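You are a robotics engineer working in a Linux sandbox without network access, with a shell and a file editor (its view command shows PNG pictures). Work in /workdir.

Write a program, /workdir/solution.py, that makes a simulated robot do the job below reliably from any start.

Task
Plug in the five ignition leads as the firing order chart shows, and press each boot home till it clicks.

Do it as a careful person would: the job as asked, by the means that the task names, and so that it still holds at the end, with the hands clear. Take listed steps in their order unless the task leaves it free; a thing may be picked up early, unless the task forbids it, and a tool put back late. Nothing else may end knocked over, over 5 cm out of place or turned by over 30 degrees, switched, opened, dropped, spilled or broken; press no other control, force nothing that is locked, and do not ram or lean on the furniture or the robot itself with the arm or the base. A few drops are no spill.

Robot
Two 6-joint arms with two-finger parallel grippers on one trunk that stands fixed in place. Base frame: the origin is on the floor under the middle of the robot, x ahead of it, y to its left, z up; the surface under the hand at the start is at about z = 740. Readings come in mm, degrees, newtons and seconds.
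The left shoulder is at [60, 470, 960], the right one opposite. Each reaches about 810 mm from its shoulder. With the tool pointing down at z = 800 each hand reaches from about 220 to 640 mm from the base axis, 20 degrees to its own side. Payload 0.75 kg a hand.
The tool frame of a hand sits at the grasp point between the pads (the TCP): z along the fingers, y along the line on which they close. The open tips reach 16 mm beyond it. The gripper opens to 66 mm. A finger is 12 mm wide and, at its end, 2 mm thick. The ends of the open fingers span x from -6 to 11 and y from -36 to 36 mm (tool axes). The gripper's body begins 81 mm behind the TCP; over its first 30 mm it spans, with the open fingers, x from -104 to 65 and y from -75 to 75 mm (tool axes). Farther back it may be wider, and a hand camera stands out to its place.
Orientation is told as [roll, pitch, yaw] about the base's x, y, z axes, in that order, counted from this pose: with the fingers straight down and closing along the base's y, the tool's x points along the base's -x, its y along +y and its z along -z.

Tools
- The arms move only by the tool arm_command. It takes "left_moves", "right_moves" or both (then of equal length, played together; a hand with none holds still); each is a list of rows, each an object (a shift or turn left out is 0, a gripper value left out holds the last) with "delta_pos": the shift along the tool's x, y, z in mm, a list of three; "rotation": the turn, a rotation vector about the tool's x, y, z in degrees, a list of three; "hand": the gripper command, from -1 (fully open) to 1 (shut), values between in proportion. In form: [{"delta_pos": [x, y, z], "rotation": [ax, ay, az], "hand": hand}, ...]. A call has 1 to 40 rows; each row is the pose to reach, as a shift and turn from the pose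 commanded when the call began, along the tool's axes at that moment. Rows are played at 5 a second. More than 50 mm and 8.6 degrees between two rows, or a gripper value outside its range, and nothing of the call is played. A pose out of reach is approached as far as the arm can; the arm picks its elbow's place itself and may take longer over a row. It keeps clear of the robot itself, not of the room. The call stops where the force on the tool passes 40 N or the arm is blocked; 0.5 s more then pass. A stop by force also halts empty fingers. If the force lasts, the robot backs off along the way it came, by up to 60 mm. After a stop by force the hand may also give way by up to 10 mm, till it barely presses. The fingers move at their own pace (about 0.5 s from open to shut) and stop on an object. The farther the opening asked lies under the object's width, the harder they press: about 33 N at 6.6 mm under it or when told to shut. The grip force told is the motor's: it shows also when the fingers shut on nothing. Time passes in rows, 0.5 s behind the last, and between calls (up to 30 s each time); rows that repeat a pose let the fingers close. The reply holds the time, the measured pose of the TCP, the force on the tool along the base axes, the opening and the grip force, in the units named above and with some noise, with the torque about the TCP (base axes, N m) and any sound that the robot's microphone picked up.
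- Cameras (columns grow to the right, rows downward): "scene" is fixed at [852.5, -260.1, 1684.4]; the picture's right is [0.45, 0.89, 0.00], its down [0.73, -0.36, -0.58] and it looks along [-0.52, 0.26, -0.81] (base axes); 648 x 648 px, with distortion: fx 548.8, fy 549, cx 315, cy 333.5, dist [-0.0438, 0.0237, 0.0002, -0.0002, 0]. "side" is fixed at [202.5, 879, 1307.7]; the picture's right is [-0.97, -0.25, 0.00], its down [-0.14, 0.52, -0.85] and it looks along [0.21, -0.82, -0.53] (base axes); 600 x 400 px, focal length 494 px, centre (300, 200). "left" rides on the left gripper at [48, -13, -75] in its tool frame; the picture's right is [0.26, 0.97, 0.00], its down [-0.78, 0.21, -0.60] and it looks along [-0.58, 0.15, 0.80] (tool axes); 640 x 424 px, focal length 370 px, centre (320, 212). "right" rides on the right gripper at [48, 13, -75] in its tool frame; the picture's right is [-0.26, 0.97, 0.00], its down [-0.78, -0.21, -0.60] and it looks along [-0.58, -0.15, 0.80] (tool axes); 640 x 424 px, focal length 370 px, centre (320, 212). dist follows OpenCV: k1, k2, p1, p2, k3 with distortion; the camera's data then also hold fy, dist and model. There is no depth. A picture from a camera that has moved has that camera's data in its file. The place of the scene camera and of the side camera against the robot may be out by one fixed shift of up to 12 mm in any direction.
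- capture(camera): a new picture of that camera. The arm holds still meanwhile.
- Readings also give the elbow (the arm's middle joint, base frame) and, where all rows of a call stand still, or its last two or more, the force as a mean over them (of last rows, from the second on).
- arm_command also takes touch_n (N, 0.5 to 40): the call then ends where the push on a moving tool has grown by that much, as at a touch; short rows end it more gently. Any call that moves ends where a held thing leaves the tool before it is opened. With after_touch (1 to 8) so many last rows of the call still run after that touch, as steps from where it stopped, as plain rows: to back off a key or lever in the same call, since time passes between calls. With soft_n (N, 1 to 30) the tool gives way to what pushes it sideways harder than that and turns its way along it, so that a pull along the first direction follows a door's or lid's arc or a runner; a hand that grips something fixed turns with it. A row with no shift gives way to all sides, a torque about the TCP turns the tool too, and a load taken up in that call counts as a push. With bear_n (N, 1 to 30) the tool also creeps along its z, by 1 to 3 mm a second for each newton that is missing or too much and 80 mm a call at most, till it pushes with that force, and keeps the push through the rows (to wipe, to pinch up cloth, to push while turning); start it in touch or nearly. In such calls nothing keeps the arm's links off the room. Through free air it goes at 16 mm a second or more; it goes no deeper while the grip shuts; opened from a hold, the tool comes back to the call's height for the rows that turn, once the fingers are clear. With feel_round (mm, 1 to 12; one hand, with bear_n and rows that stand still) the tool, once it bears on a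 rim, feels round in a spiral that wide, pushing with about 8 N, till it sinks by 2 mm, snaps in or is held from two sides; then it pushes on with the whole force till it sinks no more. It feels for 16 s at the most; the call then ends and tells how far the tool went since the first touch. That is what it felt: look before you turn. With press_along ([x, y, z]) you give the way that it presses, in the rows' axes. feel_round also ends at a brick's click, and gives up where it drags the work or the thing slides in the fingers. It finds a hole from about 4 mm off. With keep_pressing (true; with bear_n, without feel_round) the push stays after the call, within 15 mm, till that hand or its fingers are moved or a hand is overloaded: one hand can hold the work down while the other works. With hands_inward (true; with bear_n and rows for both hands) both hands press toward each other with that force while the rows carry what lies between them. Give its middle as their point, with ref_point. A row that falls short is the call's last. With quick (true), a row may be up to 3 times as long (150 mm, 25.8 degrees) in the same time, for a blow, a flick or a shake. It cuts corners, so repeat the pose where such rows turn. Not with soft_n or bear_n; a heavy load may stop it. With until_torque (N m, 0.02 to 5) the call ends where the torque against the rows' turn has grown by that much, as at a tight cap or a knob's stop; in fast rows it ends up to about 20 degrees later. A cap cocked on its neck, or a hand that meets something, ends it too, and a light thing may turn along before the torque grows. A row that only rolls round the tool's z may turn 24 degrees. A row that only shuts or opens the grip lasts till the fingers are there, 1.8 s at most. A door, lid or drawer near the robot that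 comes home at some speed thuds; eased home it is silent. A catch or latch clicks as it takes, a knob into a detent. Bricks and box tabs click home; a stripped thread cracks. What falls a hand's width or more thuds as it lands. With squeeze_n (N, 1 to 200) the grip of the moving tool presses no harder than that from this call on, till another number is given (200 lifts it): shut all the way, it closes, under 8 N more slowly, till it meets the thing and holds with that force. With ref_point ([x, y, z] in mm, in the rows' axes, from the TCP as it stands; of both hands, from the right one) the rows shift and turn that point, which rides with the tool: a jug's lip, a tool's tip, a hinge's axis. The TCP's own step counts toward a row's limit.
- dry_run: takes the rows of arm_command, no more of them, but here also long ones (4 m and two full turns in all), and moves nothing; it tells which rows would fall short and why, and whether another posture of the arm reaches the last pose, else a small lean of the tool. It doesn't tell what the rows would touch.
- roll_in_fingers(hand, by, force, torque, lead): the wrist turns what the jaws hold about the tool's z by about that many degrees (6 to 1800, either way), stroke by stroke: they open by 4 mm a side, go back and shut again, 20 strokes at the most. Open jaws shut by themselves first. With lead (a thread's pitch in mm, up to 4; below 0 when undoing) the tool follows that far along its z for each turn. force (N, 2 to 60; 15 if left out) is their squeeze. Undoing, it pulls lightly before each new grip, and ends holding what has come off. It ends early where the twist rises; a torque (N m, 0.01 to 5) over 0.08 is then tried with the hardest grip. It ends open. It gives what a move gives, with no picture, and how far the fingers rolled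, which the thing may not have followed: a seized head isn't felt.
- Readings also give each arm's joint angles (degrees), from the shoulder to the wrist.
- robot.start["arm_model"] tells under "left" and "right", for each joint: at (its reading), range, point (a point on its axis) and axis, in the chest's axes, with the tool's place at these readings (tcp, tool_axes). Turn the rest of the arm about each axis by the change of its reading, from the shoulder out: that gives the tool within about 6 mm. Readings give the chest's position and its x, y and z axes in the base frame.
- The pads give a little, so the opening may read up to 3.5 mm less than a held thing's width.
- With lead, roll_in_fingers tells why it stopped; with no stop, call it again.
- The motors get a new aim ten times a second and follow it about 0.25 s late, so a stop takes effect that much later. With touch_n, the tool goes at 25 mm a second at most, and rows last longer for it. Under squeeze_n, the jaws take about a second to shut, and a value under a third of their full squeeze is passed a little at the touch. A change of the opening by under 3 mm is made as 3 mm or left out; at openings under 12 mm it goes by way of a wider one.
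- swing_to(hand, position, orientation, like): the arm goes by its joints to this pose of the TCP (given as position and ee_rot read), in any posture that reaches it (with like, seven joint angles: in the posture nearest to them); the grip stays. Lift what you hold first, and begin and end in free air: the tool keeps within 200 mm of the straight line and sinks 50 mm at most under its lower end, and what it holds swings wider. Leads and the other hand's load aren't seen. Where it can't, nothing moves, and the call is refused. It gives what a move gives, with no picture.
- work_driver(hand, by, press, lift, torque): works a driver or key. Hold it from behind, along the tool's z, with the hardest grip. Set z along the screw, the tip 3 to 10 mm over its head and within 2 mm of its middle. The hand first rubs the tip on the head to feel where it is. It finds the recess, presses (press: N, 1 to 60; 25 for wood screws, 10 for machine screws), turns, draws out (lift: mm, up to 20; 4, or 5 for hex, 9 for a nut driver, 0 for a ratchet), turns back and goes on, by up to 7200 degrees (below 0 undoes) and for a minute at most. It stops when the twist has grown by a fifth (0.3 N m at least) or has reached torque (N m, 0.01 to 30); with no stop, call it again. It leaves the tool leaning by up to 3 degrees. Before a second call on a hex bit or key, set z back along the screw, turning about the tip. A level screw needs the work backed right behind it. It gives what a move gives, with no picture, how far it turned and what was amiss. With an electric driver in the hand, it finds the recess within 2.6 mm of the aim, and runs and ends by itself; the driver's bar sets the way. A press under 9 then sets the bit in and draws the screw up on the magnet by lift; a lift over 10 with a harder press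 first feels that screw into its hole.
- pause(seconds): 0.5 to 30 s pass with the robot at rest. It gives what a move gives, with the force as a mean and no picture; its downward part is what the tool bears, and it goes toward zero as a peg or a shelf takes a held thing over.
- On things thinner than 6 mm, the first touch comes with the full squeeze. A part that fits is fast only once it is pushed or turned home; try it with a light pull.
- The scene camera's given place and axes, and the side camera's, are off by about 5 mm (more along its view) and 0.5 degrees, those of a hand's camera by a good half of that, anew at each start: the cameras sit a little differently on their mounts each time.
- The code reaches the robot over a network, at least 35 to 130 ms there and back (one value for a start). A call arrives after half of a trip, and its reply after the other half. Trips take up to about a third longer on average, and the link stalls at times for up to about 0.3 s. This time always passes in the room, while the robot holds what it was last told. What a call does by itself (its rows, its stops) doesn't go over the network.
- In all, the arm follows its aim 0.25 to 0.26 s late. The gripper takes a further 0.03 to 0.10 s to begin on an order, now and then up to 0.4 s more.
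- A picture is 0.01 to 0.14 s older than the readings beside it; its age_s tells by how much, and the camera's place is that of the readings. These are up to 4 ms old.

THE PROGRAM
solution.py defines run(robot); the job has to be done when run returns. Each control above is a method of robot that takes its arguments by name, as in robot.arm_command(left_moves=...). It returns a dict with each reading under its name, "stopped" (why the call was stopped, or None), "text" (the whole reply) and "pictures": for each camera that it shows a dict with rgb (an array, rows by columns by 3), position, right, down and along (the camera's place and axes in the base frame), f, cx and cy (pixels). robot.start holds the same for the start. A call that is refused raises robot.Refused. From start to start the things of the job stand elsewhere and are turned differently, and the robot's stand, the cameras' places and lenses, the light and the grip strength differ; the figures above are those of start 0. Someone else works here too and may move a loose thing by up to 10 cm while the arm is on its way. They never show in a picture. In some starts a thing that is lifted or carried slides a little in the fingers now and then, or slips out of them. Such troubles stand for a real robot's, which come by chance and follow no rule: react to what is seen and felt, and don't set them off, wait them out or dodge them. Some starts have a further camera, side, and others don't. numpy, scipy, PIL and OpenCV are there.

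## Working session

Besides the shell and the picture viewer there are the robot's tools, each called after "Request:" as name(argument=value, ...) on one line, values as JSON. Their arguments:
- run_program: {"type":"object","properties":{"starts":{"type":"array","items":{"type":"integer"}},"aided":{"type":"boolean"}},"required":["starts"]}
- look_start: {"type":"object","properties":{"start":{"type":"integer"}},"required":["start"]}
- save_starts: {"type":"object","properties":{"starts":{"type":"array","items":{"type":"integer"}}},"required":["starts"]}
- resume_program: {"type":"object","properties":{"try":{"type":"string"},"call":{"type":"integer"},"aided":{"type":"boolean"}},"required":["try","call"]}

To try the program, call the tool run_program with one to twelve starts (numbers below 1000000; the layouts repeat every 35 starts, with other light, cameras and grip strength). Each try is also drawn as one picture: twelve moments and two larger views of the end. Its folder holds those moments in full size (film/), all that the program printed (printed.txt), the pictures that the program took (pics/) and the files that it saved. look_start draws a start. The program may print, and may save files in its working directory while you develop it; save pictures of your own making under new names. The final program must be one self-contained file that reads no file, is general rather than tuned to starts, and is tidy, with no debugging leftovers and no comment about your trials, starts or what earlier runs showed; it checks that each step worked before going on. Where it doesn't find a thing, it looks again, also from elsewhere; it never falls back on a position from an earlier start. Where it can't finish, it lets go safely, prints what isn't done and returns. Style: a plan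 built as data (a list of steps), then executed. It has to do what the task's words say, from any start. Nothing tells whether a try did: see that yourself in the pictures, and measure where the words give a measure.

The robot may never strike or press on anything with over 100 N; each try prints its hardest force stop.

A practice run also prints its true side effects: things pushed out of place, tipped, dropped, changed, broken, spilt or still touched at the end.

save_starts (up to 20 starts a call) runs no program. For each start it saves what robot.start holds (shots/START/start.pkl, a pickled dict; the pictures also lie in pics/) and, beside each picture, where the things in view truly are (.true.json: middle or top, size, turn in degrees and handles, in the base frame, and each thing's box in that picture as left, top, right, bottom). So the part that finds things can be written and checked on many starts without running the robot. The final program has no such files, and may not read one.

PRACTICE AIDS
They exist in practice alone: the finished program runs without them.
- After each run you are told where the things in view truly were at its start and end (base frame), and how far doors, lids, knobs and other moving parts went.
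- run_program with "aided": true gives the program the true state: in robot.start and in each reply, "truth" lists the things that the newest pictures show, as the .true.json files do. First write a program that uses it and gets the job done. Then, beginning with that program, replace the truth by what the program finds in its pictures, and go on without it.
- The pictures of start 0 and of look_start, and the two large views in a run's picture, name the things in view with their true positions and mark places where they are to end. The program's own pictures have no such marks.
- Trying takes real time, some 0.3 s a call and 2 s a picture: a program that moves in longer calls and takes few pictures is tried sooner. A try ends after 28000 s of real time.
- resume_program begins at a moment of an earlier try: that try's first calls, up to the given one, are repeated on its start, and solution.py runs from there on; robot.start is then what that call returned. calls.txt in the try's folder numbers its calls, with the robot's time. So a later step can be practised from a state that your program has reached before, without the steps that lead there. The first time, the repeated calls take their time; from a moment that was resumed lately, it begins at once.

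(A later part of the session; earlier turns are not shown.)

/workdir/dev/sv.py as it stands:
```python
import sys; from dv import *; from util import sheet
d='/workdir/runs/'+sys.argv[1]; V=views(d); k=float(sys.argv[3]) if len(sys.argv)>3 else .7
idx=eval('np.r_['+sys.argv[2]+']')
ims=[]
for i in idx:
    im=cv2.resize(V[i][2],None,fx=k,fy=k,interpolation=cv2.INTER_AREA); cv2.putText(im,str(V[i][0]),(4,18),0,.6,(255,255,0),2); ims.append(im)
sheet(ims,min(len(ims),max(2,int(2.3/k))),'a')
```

Request:
run_program(starts=[437,472,507,542,577,408,443,212], aided=false)

```text
start 437: the program ran to its end; ended at 1800 s after 825 calls; force stops 2, the hardest at 40 N; side effects: none; picture: runs/076_start437/film.png
truly, at the start (base frame, mm): red ignition lead middle [531.0, 514.0, 744.0]; red short boot middle [405.0, 499.0, 748.0], turned 108.0 degrees; red long boot middle [410.0, 446.0, 749.0], turned 108.0 degrees; red ignition lead middle [498.0, 339.0, 746.0]; red short boot middle [374.0, 363.0, 748.0], turned 91.0 degrees; red long boot middle [363.0, 311.0, 749.0], turned 90.0 degrees; red ignition lead middle [442.0, -242.0, 744.0]; red short boot middle [326.0, -193.0, 748.0], turned 79.0 degrees; red long boot middle [304.0, -242.0, 749.0], turned 78.0 degrees; red ignition lead middle [477.0, -457.0, 744.0]; red short boot middle [382.0, -374.0, 748.0], turned 60.0 degrees; red long boot middle [346.0, -413.0, 749.0], turned 60.0 degrees; black ignition lead middle [268.0, 86.0, 744.0]; black short boot middle [263.0, 243.0, 748.0], turned 2.0 degrees; black short boot middle [274.0, -71.0, 748.0], turned -178.0 degrees
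truly, at the end (base frame, mm): red ignition lead middle [440.0, 98.0, 945.0]; red short boot middle [372.0, 84.0, 843.0], turned -157.0 degrees; red long boot middle [508.0, 93.0, 811.0], turned -82.0 degrees; red ignition lead middle [340.0, 254.0, 966.0]; red short boot middle [320.0, 212.0, 904.0], turned -91.0 degrees; red long boot middle [373.0, 264.0, 925.0], turned 50.0 degrees; red ignition lead middle [474.0, 72.0, 952.0]; red short boot middle [424.0, 136.0, 843.0], turned 115.0 degrees; red long boot middle [508.0, 7.0, 811.0], turned 97.0 degrees; red ignition lead middle [477.0, 4.0, 950.0]; red short boot middle [424.0, 84.0, 843.0], turned 46.0 degrees; red long boot middle [508.0, -78.0, 811.0], turned 89.0 degrees; black ignition lead middle [397.0, 40.0, 931.0]; black short boot middle [398.0, 110.0, 843.0], turned -16.0 degrees; black short boot middle [398.0, -40.0, 863.0], turned 143.0 degrees; firing order chart middle [417.0, 365.0, 820.0], turned 23.0 degrees

start 472: the program ran to its end; ended at 1031 s after 540 calls; force stops 0; side effects: none; picture: runs/076_start472/film.png
truly, at the start (base frame, mm): red ignition lead middle [531.0, 514.0, 744.0]; red short boot middle [405.0, 499.0, 748.0], turned 108.0 degrees; red long boot middle [410.0, 446.0, 749.0], turned 108.0 degrees; red ignition lead middle [498.0, 339.0, 746.0]; red short boot middle [374.0, 363.0, 748.0], turned 91.0 degrees; red long boot middle [363.0, 311.0, 749.0], turned 90.0 degrees; red ignition lead middle [442.0, -242.0, 744.0]; red short boot middle [326.0, -193.0, 748.0], turned 79.0 degrees; red long boot middle [304.0, -242.0, 749.0], turned 78.0 degrees; red ignition lead middle [477.0, -457.0, 744.0]; red short boot middle [382.0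, -374.0, 748.0], turned 60.0 degrees; red long boot middle [346.0, -413.0, 749.0], turned 60.0 degrees; black ignition lead middle [268.0, 86.0, 744.0]; black short boot middle [263.0, 243.0, 748.0], turned 2.0 degrees; black short boot middle [274.0, -71.0, 748.0], turned -178.0 degrees; firing order chart middle [668.0, 144.0, 874.0], turned -89.0 degrees
truly, at the end (base frame, mm): red ignition lead middle [445.0, 100.0, 949.0]; red short boot middle [372.0, 84.0, 843.0], turned 89.0 degrees; red long boot middle [508.0, 93.0, 811.0], turned -82.0 degrees; red ignition lead middle [445.0, 167.0, 942.0]; red short boot middle [372.0, 136.0, 843.0], turned -122.0 degrees; red long boot middle [508.0, 178.0, 811.0], turned -52.0 degrees; red ignition lead middle [476.0, 72.0, 953.0]; red short boot middle [424.0, 136.0, 843.0], turned 53.0 degrees; red long boot middle [508.0, 7.0, 811.0], turned 96.0 degrees; red ignition lead middle [468.0, 1.0, 949.0]; red short boot middle [424.0, 84.0, 843.0], turned 120.0 degrees; red long boot middle [508.0, -78.0, 811.0], turned 89.0 degrees; black ignition lead middle [395.0, 39.0, 931.0]; black short boot middle [398.0, 110.0, 843.0], turned -16.0 degrees; black short boot middle [398.0, -40.0, 863.0], turned 148.0 degrees

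start 507: the program ran to its end; ended at 1121 s after 597 calls; force stops 0; side effects: none; picture: runs/076_start507/film.png
truly, at the start (base frame, mm): red ignition lead middle [531.0, 514.0, 744.0]; red short boot middle [405.0, 499.0, 748.0], turned 108.0 degrees; red long boot middle [410.0, 446.0, 749.0], turned 108.0 degrees; red ignition lead middle [498.0, 339.0, 746.0]; red short boot middle [374.0, 363.0, 748.0], turned 91.0 degrees; red long boot middle [363.0, 311.0, 749.0], turned 90.0 degrees; red ignition lead middle [442.0, -242.0, 744.0]; red short boot middle [326.0, -193.0, 748.0], turned 79.0 degrees; red long boot middle [304.0, -242.0, 749.0], turned 78.0 degrees; red ignition lead middle [477.0, -457.0, 744.0]; red short boot middle [382.0, -374.0, 748.0], turned 60.0 degrees; red long boot middle [346.0, -413.0, 749.0], turned 60.0 degrees; black ignition lead middle [268.0, 86.0, 744.0]; black short boot middle [263.0, 243.0, 748.0], turned 2.0 degrees; black short boot middle [274.0, -71.0, 748.0], turned -178.0 degrees; firing order chart middle [668.0, 144.0, 874.0], turned -89.0 degrees
truly, at the end (base frame, mm): red ignition lead middle [444.0, 100.0, 949.0]; red short boot middle [372.0, 84.0, 843.0], turned 90.0 degrees; red long boot middle [508.0, 93.0, 811.0], turned -83.0 degrees; red ignition lead middle [447.0, 163.0, 942.0]; red short boot middle [372.0, 136.0, 843.0], turned -119.0 degrees; red long boot middle [508.0, 178.0, 811.0], turned -54.0 degrees; red ignition lead middle [471.0, 69.0, 953.0]; red short boot middle [424.0, 136.0, 843.0], turned 103.0 degrees; red long boot middle [508.0, 7.0, 812.0], turned 83.0 degrees; red ignition lead middle [469.0, 2.0, 949.0]; red short boot middle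 [424.0, 84.0, 843.0], turned 107.0 degrees; red long boot middle [508.0, -78.0, 811.0], turned 89.0 degrees; black ignition lead middle [395.0, 40.0, 931.0]; black short boot middle [398.0, 110.0, 843.0], turned -15.0 degrees; black short boot middle [398.0, -40.0, 863.0], turned 145.0 degrees

start 542: the program ran to its end; ended at 1184 s after 614 calls; force stops 0; side effects: none; picture: runs/076_start542/film.png
truly, at the start (base frame, mm): red ignition lead middle [531.0, 514.0, 744.0]; red short boot middle [405.0, 499.0, 748.0], turned 108.0 degrees; red long boot middle [410.0, 446.0, 749.0], turned 108.0 degrees; red ignition lead middle [498.0, 339.0, 746.0]; red short boot middle [374.0, 363.0, 748.0], turned 91.0 degrees; red long boot middle [363.0, 311.0, 749.0], turned 90.0 degrees; red ignition lead middle [442.0, -242.0, 744.0]; red short boot middle [326.0, -193.0, 748.0], turned 79.0 degrees; red long boot middle [304.0, -242.0, 749.0], turned 78.0 degrees; red ignition lead middle [477.0, -457.0, 744.0]; red short boot middle [382.0, -374.0, 748.0], turned 60.0 degrees; red long boot middle [346.0, -413.0, 749.0], turned 60.0 degrees; black ignition lead middle [268.0, 86.0, 744.0]; black short boot middle [263.0, 243.0, 748.0], turned 2.0 degrees; black short boot middle [274.0, -71.0, 748.0], turned -178.0 degrees; firing order chart middle [668.0, 144.0, 874.0], turned -89.0 degrees
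truly, at the end (base frame, mm): red ignition lead middle [445.0, 102.0, 949.0]; red short boot middle [372.0, 84.0, 843.0], turned 88.0 degrees; red long boot middle [508.0, 93.0, 811.0], turned -82.0 degrees; red ignition lead middle [431.0, 191.0, 938.0]; red short boot middle [372.0, 136.0, 843.0], turned 145.0 degrees; red long boot middle [508.0, 178.0, 811.0], turned -53.0 degrees; red ignition lead middle [477.0, 73.0, 953.0]; red short boot middle [424.0, 136.0, 843.0], turned 53.0 degrees; red long boot middle [508.0, 7.0, 811.0], turned 97.0 degrees; red ignition lead middle [474.0, 5.0, 949.0]; red short boot middle [424.0, 84.0, 843.0], turned 94.0 degrees; red long boot middle [508.0, -78.0, 811.0], turned 89.0 degrees; black ignition lead middle [395.0, 40.0, 931.0]; black short boot middle [398.0, 110.0, 843.0], turned -16.0 degrees; black short boot middle [398.0, -40.0, 863.0], turned 139.0 degrees

start 577: the program ran to its end; ended at 1102 s after 561 calls; force stops 0; side effects: none; picture: runs/076_start577/film.png
truly, at the start (base frame, mm): red ignition lead middle [531.0, 514.0, 744.0]; red short boot middle [405.0, 499.0, 748.0], turned 108.0 degrees; red long boot middle [410.0, 446.0, 749.0], turned 108.0 degrees; red ignition lead middle [498.0, 339.0, 746.0]; red short boot middle [374.0, 363.0, 748.0], turned 91.0 degrees; red long boot middle [363.0, 311.0, 749.0], turned 90.0 degrees; red ignition lead middle [442.0, -242.0, 744.0]; red short boot middle [326.0, -193.0, 748.0], turned 79.0 degrees; red long boot middle [304.0, -242.0, 749.0], turned 78.0 degrees; red ignition lead middle [477.0, -457.0, 744.0]; red short boot middle [382.0, -374.0, 748.0], turned 60.0 degrees; red long boot middle [346.0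, -413.0, 749.0], turned 60.0 degrees; black ignition lead middle [268.0, 86.0, 744.0]; black short boot middle [263.0, 243.0, 748.0], turned 2.0 degrees; black short boot middle [274.0, -71.0, 748.0], turned -178.0 degrees; firing order chart middle [668.0, 144.0, 874.0], turned -89.0 degrees
truly, at the end (base frame, mm): red ignition lead middle [441.0, 91.0, 945.0]; red short boot middle [372.0, 84.0, 843.0], turned -132.0 degrees; red long boot middle [508.0, 92.0, 811.0], turned -82.0 degrees; red ignition lead middle [437.0, 185.0, 940.0]; red short boot middle [372.0, 136.0, 843.0], turned 154.0 degrees; red long boot middle [508.0, 178.0, 811.0], turned -52.0 degrees; red ignition lead middle [476.0, 73.0, 952.0]; red short boot middle [424.0, 136.0, 843.0], turned 114.0 degrees; red long boot middle [508.0, 7.0, 811.0], turned 97.0 degrees; red ignition lead middle [478.0, 4.0, 951.0]; red short boot middle [424.0, 84.0, 843.0], turned 35.0 degrees; red long boot middle [508.0, -78.0, 811.0], turned 89.0 degrees; black ignition lead middle [398.0, 39.0, 931.0]; black short boot middle [398.0, 110.0, 843.0], turned -16.0 degrees; black short boot middle [398.0, -40.0, 863.0], turned 140.0 degrees

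start 408: the program ran to its end; ended at 1198 s after 623 calls; force stops 0; side effects: none; picture: runs/076_start408/film.png
truly, at the start (base frame, mm): red ignition lead middle [476.0, 381.0, 744.0]; red short boot middle [355.0, 344.0, 748.0], turned 119.0 degrees; red long boot middle [369.0, 293.0, 749.0], turned 118.0 degrees; red ignition lead middle [408.0, 282.0, 745.0]; red short boot middle [288.0, 266.0, 748.0], turned 103.0 degrees; red long boot middle [288.0, 213.0, 749.0], turned 102.0 degrees; red ignition lead middle [496.0, -314.0, 747.0]; red short boot middle [378.0, -271.0, 748.0], turned 80.0 degrees; red long boot middle [358.0, -319.0, 749.0], turned 83.0 degrees; red ignition lead middle [389.0, -480.0, 744.0]; red short boot middle [278.0, -419.0, 748.0], turned 73.0 degrees; red long boot middle [251.0, -466.0, 749.0], turned 72.0 degrees; black ignition lead middle [240.0, -135.0, 744.0]; black short boot middle [239.0, 22.0, 748.0], turned 0.0 degrees; black short boot middle [241.0, -292.0, 748.0], turned -180.0 degrees; firing order chart middle [667.0, -108.0, 873.0], turned -89.0 degrees
truly, at the end (base frame, mm): red ignition lead middle [443.0, -3.0, 944.0]; red short boot middle [372.0, -16.0, 843.0], turned 177.0 degrees; red long boot middle [508.0, -7.0, 811.0], turned -67.0 degrees; red ignition lead middle [490.0, -84.0, 947.0]; red short boot middle [424.0, -16.0, 843.0], turned 8.0 degrees; red long boot middle [508.0, -178.0, 811.0], turned 86.0 degrees; red ignition lead middle [443.0, 70.0, 953.0]; red short boot middle [372.0, 36.0, 843.0], turned 31.0 degrees; red long boot middle [508.0, 78.0, 811.0], turned -154.0 degrees; red ignition lead middle [477.0, -27.0, 952.0]; red short boot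 middle [424.0, 36.0, 843.0], turned 90.0 degrees; red long boot middle [508.0, -92.0, 811.0], turned 82.0 degrees; black ignition lead middle [401.0, -61.0, 932.0]; black short boot middle [398.0, 10.0, 843.0], turned -4.0 degrees; black short boot middle [398.0, -140.0, 864.0], turned 78.0 degrees

start 443: the program ran to its end; ended at 1179 s after 644 calls; force stops 1, the hardest at 40 N; side effects: none; picture: runs/076_start443/film.png
truly, at the start (base frame, mm): red ignition lead middle [476.0, 381.0, 744.0]; red short boot middle [355.0, 344.0, 748.0], turned 119.0 degrees; red long boot middle [369.0, 293.0, 749.0], turned 118.0 degrees; red ignition lead middle [408.0, 282.0, 745.0]; red short boot middle [288.0, 266.0, 748.0], turned 103.0 degrees; red long boot middle [288.0, 213.0, 749.0], turned 102.0 degrees; red ignition lead middle [496.0, -314.0, 747.0]; red short boot middle [378.0, -271.0, 748.0], turned 80.0 degrees; red long boot middle [358.0, -319.0, 749.0], turned 83.0 degrees; red ignition lead middle [389.0, -480.0, 744.0]; red short boot middle [278.0, -419.0, 748.0], turned 73.0 degrees; red long boot middle [251.0, -466.0, 749.0], turned 72.0 degrees; black ignition lead middle [240.0, -135.0, 744.0]; black short boot middle [239.0, 22.0, 748.0], turned 0.0 degrees; black short boot middle [241.0, -292.0, 748.0], turned -180.0 degrees; firing order chart middle [667.0, -108.0, 873.0], turned -89.0 degrees
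truly, at the end (base frame, mm): red ignition lead middle [442.0, -1.0, 943.0]; red short boot middle [372.0, -16.0, 843.0], turned -160.0 degrees; red long boot middle [508.0, -7.0, 811.0], turned -68.0 degrees; red ignition lead middle [486.0, -85.0, 948.0]; red short boot middle [424.0, -16.0, 843.0], turned 7.0 degrees; red long boot middle [508.0, -177.0, 811.0], turned 94.0 degrees; red ignition lead middle [439.0, 72.0, 952.0]; red short boot middle [372.0, 36.0, 843.0], turned 31.0 degrees; red long boot middle [508.0, 78.0, 811.0], turned -115.0 degrees; red ignition lead middle [477.0, -28.0, 953.0]; red short boot middle [424.0, 36.0, 843.0], turned 37.0 degrees; red long boot middle [508.0, -93.0, 812.0], turned 82.0 degrees; black ignition lead middle [398.0, -61.0, 931.0]; black short boot middle [398.0, 10.0, 843.0], turned -68.0 degrees; black short boot middle [398.0, -140.0, 863.0], turned 75.0 degrees

start 212: the program ran to its end; ended at 1087 s after 570 calls; force stops 0; side effects: none; picture: runs/076_start212/film.png
truly, at the start (base frame, mm): red ignition lead middle [531.0, 412.0, 744.0]; red short boot middle [404.0, 417.0, 748.0], turned 99.0 degrees; red long boot middle [401.0, 364.0, 749.0], turned 99.0 degrees; red ignition lead middle [504.0, 182.0, 748.0]; red short boot middle [404.0, 256.0, 748.0], turned 62.0 degrees; red long boot middle [369.0, 216.0, 749.0], turned 62.0 degrees; red ignition lead middle [568.0, -313.0, 744.0]; red short boot middle [443.0, -307.0, 748.0], turned 103.0 degrees; red long boot middle [443.0, -360.0, 749.0], turned 102.0 degrees; red ignition lead middle [476.0, -422.0, 744.0]; red short boot middle [356.0, -383.0, 748.0], turned 84.0 degrees; red long boot middle [338.0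, -433.0, 749.0], turned 83.0 degrees; black ignition lead middle [296.0, -149.0, 744.0]; black short boot middle [304.0, 8.0, 748.0], turned -3.0 degrees; black short boot middle [287.0, -306.0, 748.0], turned 177.0 degrees; firing order chart middle [745.0, -170.0, 873.0], turned -88.0 degrees
truly, at the end (base frame, mm): red ignition lead middle [488.0, -1.0, 944.0]; red short boot middle [422.0, -16.0, 843.0], turned -143.0 degrees; red long boot middle [558.0, -7.0, 811.0], turned -61.0 degrees; red ignition lead middle [533.0, -95.0, 949.0]; red short boot middle [474.0, -16.0, 843.0], turned 7.0 degrees; red long boot middle [558.0, -178.0, 811.0], turned 71.0 degrees; red ignition lead middle [503.0, 76.0, 950.0]; red short boot middle [422.0, 36.0, 843.0], turned 39.0 degrees; red long boot middle [558.0, 78.0, 811.0], turned 148.0 degrees; red ignition lead middle [525.0, -29.0, 953.0]; red short boot middle [474.0, 36.0, 843.0], turned 65.0 degrees; red long boot middle [558.0, -92.0, 811.0], turned 82.0 degrees; black ignition lead middle [452.0, -62.0, 931.0]; black short boot middle [448.0, 10.0, 843.0], turned 0.0 degrees; black short boot middle [448.0, -140.0, 863.0], turned 45.0 degrees
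```

```bash
cd /workdir; for s in 437 443; do echo "=========== $s"; grep -nE "pinch|outer|chart|drawn|fetch|stopped|grasp|red lead.*:" runs/076_start$s/log.txt | cut -c1-180 | grep -v "drawn 0" | sed -n '8,48p'; done; for s in 472 507 542 577 408; do echo == $s; grep -E "drawn|red lead.*:" runs/076_start$s/log.txt | cut -c1-150| grep -v "drawn 0" | awk '!seen[$2]++' ; done
```

```text
=========== 437
180:v38@205 pinch 162 10.30
182:v39@207 outer False [([-23.16, 252.8 , 9.64], 0.96, np.False_), ([-22.69, 252.96, 8.83], 0.96, np.False_)]
194:grasp Grasp(angle=np.int64(49), roll=0, bite=7.5, opening=34.0)
259:== black lead fetch call 292 t=556 cpu=72
265:grasp Grasp(angle=np.int64(55), roll=0, bite=7.5, opening=34.0)
324:== red lead 1 fetch call 365 t=695 cpu=87
340:v74@381 pinch 162 9.52
342:v75@383 outer False [([-22.79, 252.71, 9.69], 0.90, np.False_), ([-19.92, 253.3 , 7.35], 0.32, np.False_)]
346:grasp Grasp(angle=np.int64(60), roll=0, bite=7.5, opening=34.0)
349:chart held 25 80 [-1.95 2.62 -1.86] [11.38 8.67 0.68]
350:chart held 25 80 [-1.86 2.18 -1.98] [3.65 3.24 5.9 ]
351:chart held 25 80 [-2.55 2.49 -2.34] [ 7.07 8.35 11.74]
352:chart held 25 80 [-2.93 1.87 -2.54] [ 6.37 7.25 14.6 ]
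353:chart held 25 80 [-3.27 1.15 -2.66] [-4.11 -0.36 15.67]
354:chart held 25 80 [-3.62 0.49 -2.64] [ 4.16 7.62 19.09]
355:chart held 25 80 [-3.51 0.3 -2.71] [ 3.29 7.22 20.85]
356:chart held 25 80 [-3.34 -0.17 -2.6 ] [ 0.75 5.85 23.23]
366:  [411 arm_command] {'stopped': 'stopped in row 3 (left hand): the held thing left the tool; the commanded pose is now the measured one'}
367:red lead 1: the boot slipped out of the left hand
379:== red lead 1 fetch call 419 t=785 cpu=89
399:v85@440 chart [168. 28. 6.3] 1.72 0.24
402:v86@443 pinch 156 11.58
404:v87@445 outer False []
408:grasp Grasp(angle=np.int64(49), roll=0, bite=7.5, opening=34.0)
411:chart held 25 77 [-1.45 1.18 -1.29] [10.18 9.4 1.02]
412:chart held 25 77 [-1.48 1.14 -1.88] [7.9 7.24 6.53]
413:chart held 25 77 [-2.06 0.67 -2.05] [ 1.71 3.47 11.53]
414:chart held 25 77 [-2.01 0.29 -2.19] [-0.81 1.35 13.29]
415:chart held 25 77 [-2.29 -0.13 -2.25] [ 2. 5.35 15.66]
416:chart held 25 77 [-2.33 -1.22 -2.06] [ 9.25 9.36 19.64]
417:chart held 25 77 [-1.96 -2.72 -2.05] [11.28 11.71 22.62]
424:drawn 1 [ 68.17 418.54 35.09] 43 [ 14.35 -18.39 -4.08] [ 317.53 -146.56 276.94] [ 0.03 4.3 21.53]
425:drawn 6 [ 65.54 424.26 36.2 ] 45 [ 11.59 -17.78 -2.34] [ 316.75 -146.06 277.05] [-0.2 4.44 21.43]
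426:drawn 6 [ 61.85 436.36 35.27] 40 [ 14.77 -17.95 -3.05] [ 316.65 -145.97 277.05] [-0.3 4.51 21.64]
427:drawn 6 [ 60.21 438.32 34.7 ] 45 [ 15.81 -18.57 -3.02] [ 316.55 -145.67 277.04] [-0.55 4.67 21.16]
428:drawn 10 [ 57.59 447.06 36.11] 45 [ 12.12 -17.68 -2.03] [ 316.13 -144.54 277.25] [-1.09 4.54 21.46]
429:drawn 12 [ 54.93 454.08 35.91] 45 [ 13.83 -18.52 -2.54] [ 315.94 -144.15 277.34] [-0.08 5.39 21.64]
430:drawn 15 [ 51.1 463.78 35.83] 43 [ 10.29 -16.84 -1.53] [ 316.04 -144.34 277.34] [-0.83 4.65 21.56]
431:drawn 15 [ 46.3 471.95 34.62] 41 [ 14.76 -18.74 -2.5 ] [ 316.13 -144.54 277.35] [-0.73 4.6 21.74]
432:drawn 15 [ 44.16 476.99 34.33] 44 [ 14.58 -17.35 -2.71] [ 316.04 -144.44 277.35] [-1.33 4.95 21.94]
433:drawn 15 [ 41.53 483.62 35.25] 45 [ 15.16 -17.85 -2.55] [ 315.85 -144.25 277.34] [-2.19 4.48 21.95]
=========== 443
122:grasp Grasp(angle=np.int64(60), roll=0, bite=7.5, opening=34.0)
191:== red lead 2 fetch call 209 t=386 cpu=54
197:grasp Grasp(angle=np.int64(52), roll=0, bite=7.5, opening=34.0)
273:== black lead fetch call 311 t=573 cpu=75
286:grasp Grasp(angle=np.int64(60), roll=-12, bite=5, opening=22.0)
348:== red lead 1 fetch call 405 t=746 cpu=90
355:v74@412 pinch 114 12.30
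357:v75@414 outer False [([ -27.32, -331.34, 9.33], 0.98, np.False_), ([ -23.47, -331.43, 10.42], 0.38, np.False_)]
375:v82@432 pinch 114 12.54
377:v83@434 outer False [([ -26.06, -331.69, 8.66], 0.71, np.False_), ([ -27.09, -331.41, 9.87], 0.99, np.False_)]
381:grasp Grasp(angle=np.int64(49), roll=0, bite=7.5, opening=34.0)
384:chart held 70 79 [-0.93 0.67 7.47] [ 0.96 -0.33 0.2 ]
385:chart held 70 79 [ 0.84 1.7 -0.64] [-10.7 6.69 3.91]
386:chart held 70 79 [ 1.03 2.04 -0.97] [ 6.95 -8.93 11.25]
387:chart held 70 79 [-0.22 2.41 -1.19] [ 4.97 -8.7 13.22]
388:chart held 70 79 [-0.35 2.89 -1.21] [ 0.26 -5.58 15.3 ]
389:chart held 70 79 [-0.87 4.23 -0.94] [ 11.06 -14.09 19.18]
390:chart held 70 79 [-0.7 5.22 -1.14] [ 3.91 -9.01 19.72]
391:chart held 70 79 [-0.53 6.07 -0.9 ] [-9.44 0.2 20.49]
392:  [451 arm_command] {'stopped': 'stopped in row 3 (left hand): the force on the tool passed its limit at 40 N (the readings are from after the stop); the commanded pose is now 
393:red lead 1: the left arm was stopped: stopped in row 3 (left hand): the force on the tool passed its limit at 40 N (the readings are from after the stop); the commanded pose is
405:== red lead 1 fetch call 459 t=837 cpu=92
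426:v93@481 chart [ 172.7 -118.7 6.3] 1.08 0.25
428:v94@483 pinch 111 11.11
430:v95@485 outer False [([ -19.86, -333.52, 9.17], 0.76, np.False_), ([ -21.34, -333.46, 9.87], 0.98, np.False_)]
434:grasp Grasp(angle=np.int64(49), roll=0, bite=7.5, opening=34.0)
437:chart held 70 79 [-0.69 0.59 -1.13] [ 8.09 -6.55 -1.13]
438:chart held 70 79 [-0.79 0.87 -1.28] [-6.49 3.87 3.49]
439:chart held 70 79 [-0.94 1.64 -1.12] [ 1.56 -4.02 10.19]
440:chart held 70 79 [-1.37 1.92 -1.14] [-8.19 4.09 11.38]
441:chart held 70 79 [-1.26 2.55 -1.35] [ 0.45 -4.72 15.45]
442:chart held 70 79 [-1.14 3.17 -1.14] [-2.61 -3.08 16.84]
443:chart held 70 79 [-1.02 4.6 -0.87] [ 13.05 -17.47 21.69]
476:grasp Grasp(angle=np.int64(55), roll=0, bite=7.5, opening=34.0)
== 472
drawn 2 [ 57.23 459.2 32.51] 42 [ 13.06 -17.77 -6.4 ] [ 322.13 -149.56 275.27] [ 1.91 5.55 23.97]
drawn 3 [ 54.5 464.3 32.32] 45 [ 14. -18.94 -6.09] [ 321.91 -149.13 275.38] [ 0.97 5.15 23.88]
drawn 5 [ 24.87 531.21 35.72] 7 [ 5.62 -2.22 -3.18] [ 319.1 -145.64 275.98] [-0.78 4.17 23.68]
== 507
drawn 1 [ 59.51 451.65 30.13] 42 [ 14.09 -17.4 -5.92] [ 324.78 -154.4 275.84] [-9.53 -1.43 23.19]
drawn 3 [ 57.69 456.79 30.55] 45 [ 12.99 -17.28 -5.26] [ 324.28 -153.38 275.84] [-9.41 -1.46 23.15]
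drawn 5 [ 53.65 466.92 32.15] 42 [ 12.24 -17.01 -4.97] [ 323.02 -151.69 275.94] [-6.81 0.77 23.6 ]
drawn 7 [ 51.5 470.97 31.36] 45 [ 12.8 -17.71 -5. ] [ 322.2 -150.24 276.24] [-7.44 0.78 23.94]
== 542
== 577
drawn 1 [ 55.86 459.25 33.53] 42 [ 10.24 -17.4 -5.48] [ 325.13 -153.84 275.1 ] [ 0.84 5.87 23.47]
drawn 2 [ 53.25 465.85 32.93] 43 [ 13.67 -17.4 -4.97] [ 324.75 -153.35 275.39] [-1.03 4.4 23.48]
drawn 3 [ 49.33 473.57 33.25] 42 [ 12.56 -16.72 -4.77] [ 324.17 -152.45 275.8 ] [-1.45 4.31 23.35]
drawn 4 [ 46.79 478.72 33.15] 44 [ 13.18 -17.8 -4.42] [ 324.07 -152.25 275.89] [-2.36 4. 23.3 ]
drawn 14 [ 21.55 536.4 36.86] 6 [ 7.61 -13.9 -1.76] [ 321.12 -147.82 275.9 ] [-1.97 4.87 22.84]
== 408
```

```bash
cd /workdir; sed -n 356,366p runs/076_start437/log.txt | cut -c1-150; sed -n 433,470p runs/076_start437/log.txt | cut -c1-170 | grep -v ^route;  grep -E "drawn|held|pinch|chart|red lead.*:" runs/076_start542/log.txt | cut -c1-150 | tail -22; cd dev; python3 sv.py 076_start437 '86,87,88,90,91,92' .62
```

```text
chart held 25 80 [-3.34 -0.17 -2.6 ] [ 0.75 5.85 23.23]
drawn 0 [ 80.19 417.61 30.99] 2 [10.09 -2.71 -5.63] [ 324.41 -150.87 275.01] [14.24 13.62 26.27]
drawn 0 [ 77.35 422.03 31.5 ] 5 [10.18 -3.75 -5.69] [ 324.41 -150.87 275.01] [13.19 13.44 25.96]
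drawn 0 [ 75.13 426.06 31.83] 8 [10.42 -4.66 -5.86] [ 324.32 -150.97 275.01] [11.65 12.12 26.07]
drawn 0 [ 73.11 428.2 31.67] 13 [10.98 -6.45 -5.28] [ 324.32 -150.97 275.01] [11.52 11.53 25.95]
drawn 0 [ 70.89 430.74 31.51] 18 [12.05 -8.46 -6.13] [ 324.23 -150.88 275.01] [ 9.8 11.28 25.69]
drawn 0 [ 69.87 433.19 32.02] 23 [ 12.64 -10.26 -6.06] [ 324.01 -150.64 275.02] [-10.85 -2.5 21.99]
drawn 0 [ 68.27 434.36 31.58] 29 [ 13.84 -12.05 -5.79] [ 323.91 -150.45 275.12] [-10.14 -1.69 22.39]
drawn 0 [ 65.53 440.77 31.99] 30 [ 13.52 -13.29 -5.94] [ 323.51 -150.15 275.01] [-9.97 -1.97 22.74]
drawn 0 [ 63.6 443.71 31.11] 35 [ 13.05 -13.71 -6.5 ] [ 323.42 -150.06 275.01] [-10.31 -1.94 22.53]
  [411 arm_command] {'stopped': 'stopped in row 3 (left hand): the held thing left the tool; the commanded pose is now the measured one'}
drawn 15 [ 41.53 483.62 35.25] 45 [ 15.16 -17.85 -2.55] [ 315.85 -144.25 277.34] [-2.19 4.48 21.95]
drawn 16 [ 36.65 497.14 34.45] 38 [ 12.45 -15.27 -2.64] [ 315.45 -143.93 277.45] [-6.52 1.26 20.44]
drawn 16 [ 35.51 499.2 34.36] 44 [ 14.41 -16.94 -2.34] [ 315.45 -143.93 277.45] [-6.11 1.79 20.43]
drawn 16 [ 32.37 505.52 34.18] 45 [ 15.26 -17.77 -2.7 ] [ 315.45 -143.93 277.45] [-5.38 2.35 20.66]
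drawn 17 [ 26.67 520.23 34.57] 37 [ 11.6 -15.46 -1.63] [ 315.56 -144.16 277.34] [-4.44 2.59 21. ]
drawn 17 [ 20.77 530.09 33.07] 34 [ 12.62 -14.54 -2.3 ] [ 315.64 -144.24 277.34] [-4.13 2.28 20.75]
drawn 17 [ 19.44 532.83 33.48] 39 [ 14.07 -15.08 -2.87] [ 315.56 -144.16 277.34] [-3.57 3.53 21.63]
drawn 17 [ 18.02 538.31 33.52] 41 [ 14.34 -15.76 -2.98] [ 315.56 -144.06 277.34] [-4.12 3.13 21.17]
drawn 17 [ 15.8 543.15 33.14] 44 [ 14.53 -17.22 -2.84] [ 315.45 -143.94 277.35] [-3.67 3.22 20.56]
drawn 18 [ 8.36 559.99 33.9 ] 34 [ 10.22 -15.58 -1.76] [ 315.54 -144.05 277.24] [-4.13 2.65 20.84]
drawn 18 [ 3.98 566.39 33.11] 34 [ 11.11 -13.74 -1.5 ] [ 315.44 -143.85 277.14] [-4.28 3.35 21.68]
drawn 18 [ 4.17 568.68 32.45] 40 [ 13.46 -15.17 -1.72] [ 315.23 -143.62 277.25] [-2.86 3.78 21.18]
drawn 18 [ 1.24 576.6 31.87] 40 [ 13.9 -16.2 -2.25] [ 315.23 -143.52 277.25] [-3.34 3.34 20.86]
drawn 18 [ -0.79 583.74 31.59] 41 [ 13.34 -16.53 -1.89] [ 315.14 -143.53 277.15] [-2.34 3.78 21.16]
drawn 18 [ -2.32 589.6 31.32] 43 [ 13.93 -17.11 -1.85] [ 315.16 -143.46 277.14] [-2.58 4.17 21.37]
drawn 18 [ -7.39 599.21 31.43] 40 [ 13.35 -16.02 -1.59] [ 315.14 -143.43 277.15] [-2.83 4.15 21.09]
drawn 18 [-10.75 606.93 31.14] 40 [ 12.1 -14.93 -0.94] [ 314.85 -142.94 277.05] [-4.1 3.02 21.3 ]
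drawn 18 [-13.39 614.16 31.35] 40 [ 10.06 -15.78 -0.17] [ 314.73 -142.71 277.06] [-3.31 4.02 21.99]
drawn 19 [-13.8 618.04 31.09] 45 [ 8.21 -18.35 1.58] [ 314.73 -142.71 277.06] [-1.85 4.34 21.37]
drawn 19 [-18.55 626.92 31.3 ] 43 [ 7.08 -17.88 2.79] [ 316.32 -145.05 276.14] [-1.13 4.75 20.45]
red lead 1: the lead does not come out from under the chart
== the hands clear_hands call 517 t=981 cpu=92
  [520 arm_command] {'heard': 'thud'}
== red lead 3 press_home call 521 t=995 cpu=92
== red lead 3 press_home call 521 t=995 cpu=92
== red lead 4 press_home call 521 t=995 cpu=92
== red lead 4 press_home call 521 t=995 cpu=92
== red lead 2 press_home call 521 t=995 cpu=92
== red lead 2 press_home call 521 t=995 cpu=92
== black lead press_home call 521 t=995 cpu=92
== black lead press_home call 521 t=995 cpu=92
== red lead 1 fetch call 521 t=995 cpu=92
v90@523 survey left 40 []
v91@525 survey left 40 [(0.73, 0.4, [ 12.55, 559.2 , 5.44])]
chart held 25 79 [-1.6 -0.41 -2.12] [-7.74 -2.16 14.76]
chart held 25 79 [-1.74 -0.77 -2.11] [ 8.52 11.94 19.37]
chart held 25 79 [-1.73 -1.81 -1.91] [ 9.61 11.38 22.09]
drawn 0 [ 81.65 419.22 32.91] 3 [ 7.93 -2.46 -5.57] [ 325.31 -151.76 275.51] [ 8.61 9.73 22.88]
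drawn 0 [ 78.41 424.2 32.83] 4 [10.19 -4.1 -5.85] [ 325.43 -151.88 275.6 ] [ 8.67 9.66 22.49]
drawn 0 [ 75.88 427.33 33.46] 8 [10.77 -4.96 -5.7 ] [ 325.43 -151.98 275.6 ] [ 7.5 9.36 22.74]
drawn 0 [ 73.95 433.14 33.07] 9 [10.77 -5.77 -5.55] [ 325.33 -151.79 275.6 ] [ 6.81 8.78 22.47]
drawn 0 [ 71.91 434.58 33.01] 15 [11.2 -7.54 -6.01] [ 325.43 -151.98 275.6 ] [ 6.07 8.13 22.29]
drawn 0 [ 70.49 435.92 33.44] 21 [12.41 -9.43 -5.09] [ 325.43 -151.98 275.6 ] [ 5.03 7.4 22.52]
drawn 0 [ 67.05 441.14 32.68] 23 [ 12.27 -10.72 -5.79] [ 325.34 -151.99 275.6 ] [ 4.58 7.18 22.27]
drawn 0 [ 64.5 447.26 33.28] 24 [ 12.28 -10.68 -5.67] [ 325.24 -151.79 275.6 ] [ 3.81 6.88 22.29]
drawn 0 [ 60.75 453.66 34. ] 25 [ 12.42 -11.21 -5.67] [ 325.15 -151.7 275.6 ] [ 3.47 6.61 22.21]
drawn 0 [ 58.71 456.5 33.62] 30 [ 10.77 -12.52 -5.81] [ 325.05 -151.6 275.59] [ 2.04 5.88 22.28]
drawn 0 [ 57.35 459.45 33.32] 34 [ 13.59 -14.48 -5.71] [ 324.95 -151.51 275.69] [ 1.95 5.76 21.96]
drawn 0 [ 55.93 462.6 33.25] 39 [ 13.83 -15.88 -5.49] [ 324.86 -151.31 275.69] [ 1.72 5.62 21.85]
drawn 0 [ 53.18 469.52 32.67] 39 [ 14.35 -17.09 -5.63] [ 324.14 -149.95 276. ] [ 1.45 5.82 22.14]
drawn 0 [ 52.57 472.68 32.89] 44 [ 14.51 -18.86 -5.39] [ 323.94 -149.66 276. ] [ 2.46 6.33 22.2 ]
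drawn 0 [ 50.41 480.33 33. ] 44 [ 14.58 -18.77 -5.37] [ 323.47 -148.96 276.2 ] [ 1.99 5.85 21.6 ]
drawn 0 [ 24.84 532.27 34.71] 7 [ 7.95 -2.66 -4.92] [ 322.38 -147.24 277.09] [ 0.6 4.86 21.66]
drawn 0 [ 21.76 536.51 32.64] 3 [ 7.45 0.21 -4.85] [ 322.38 -147.34 277.09] [-0.23 4.4 21.68]
v95@513 chart [170.7 32.3 6.3] -0.79 0.22
v96@516 pinch 162 0.0
```

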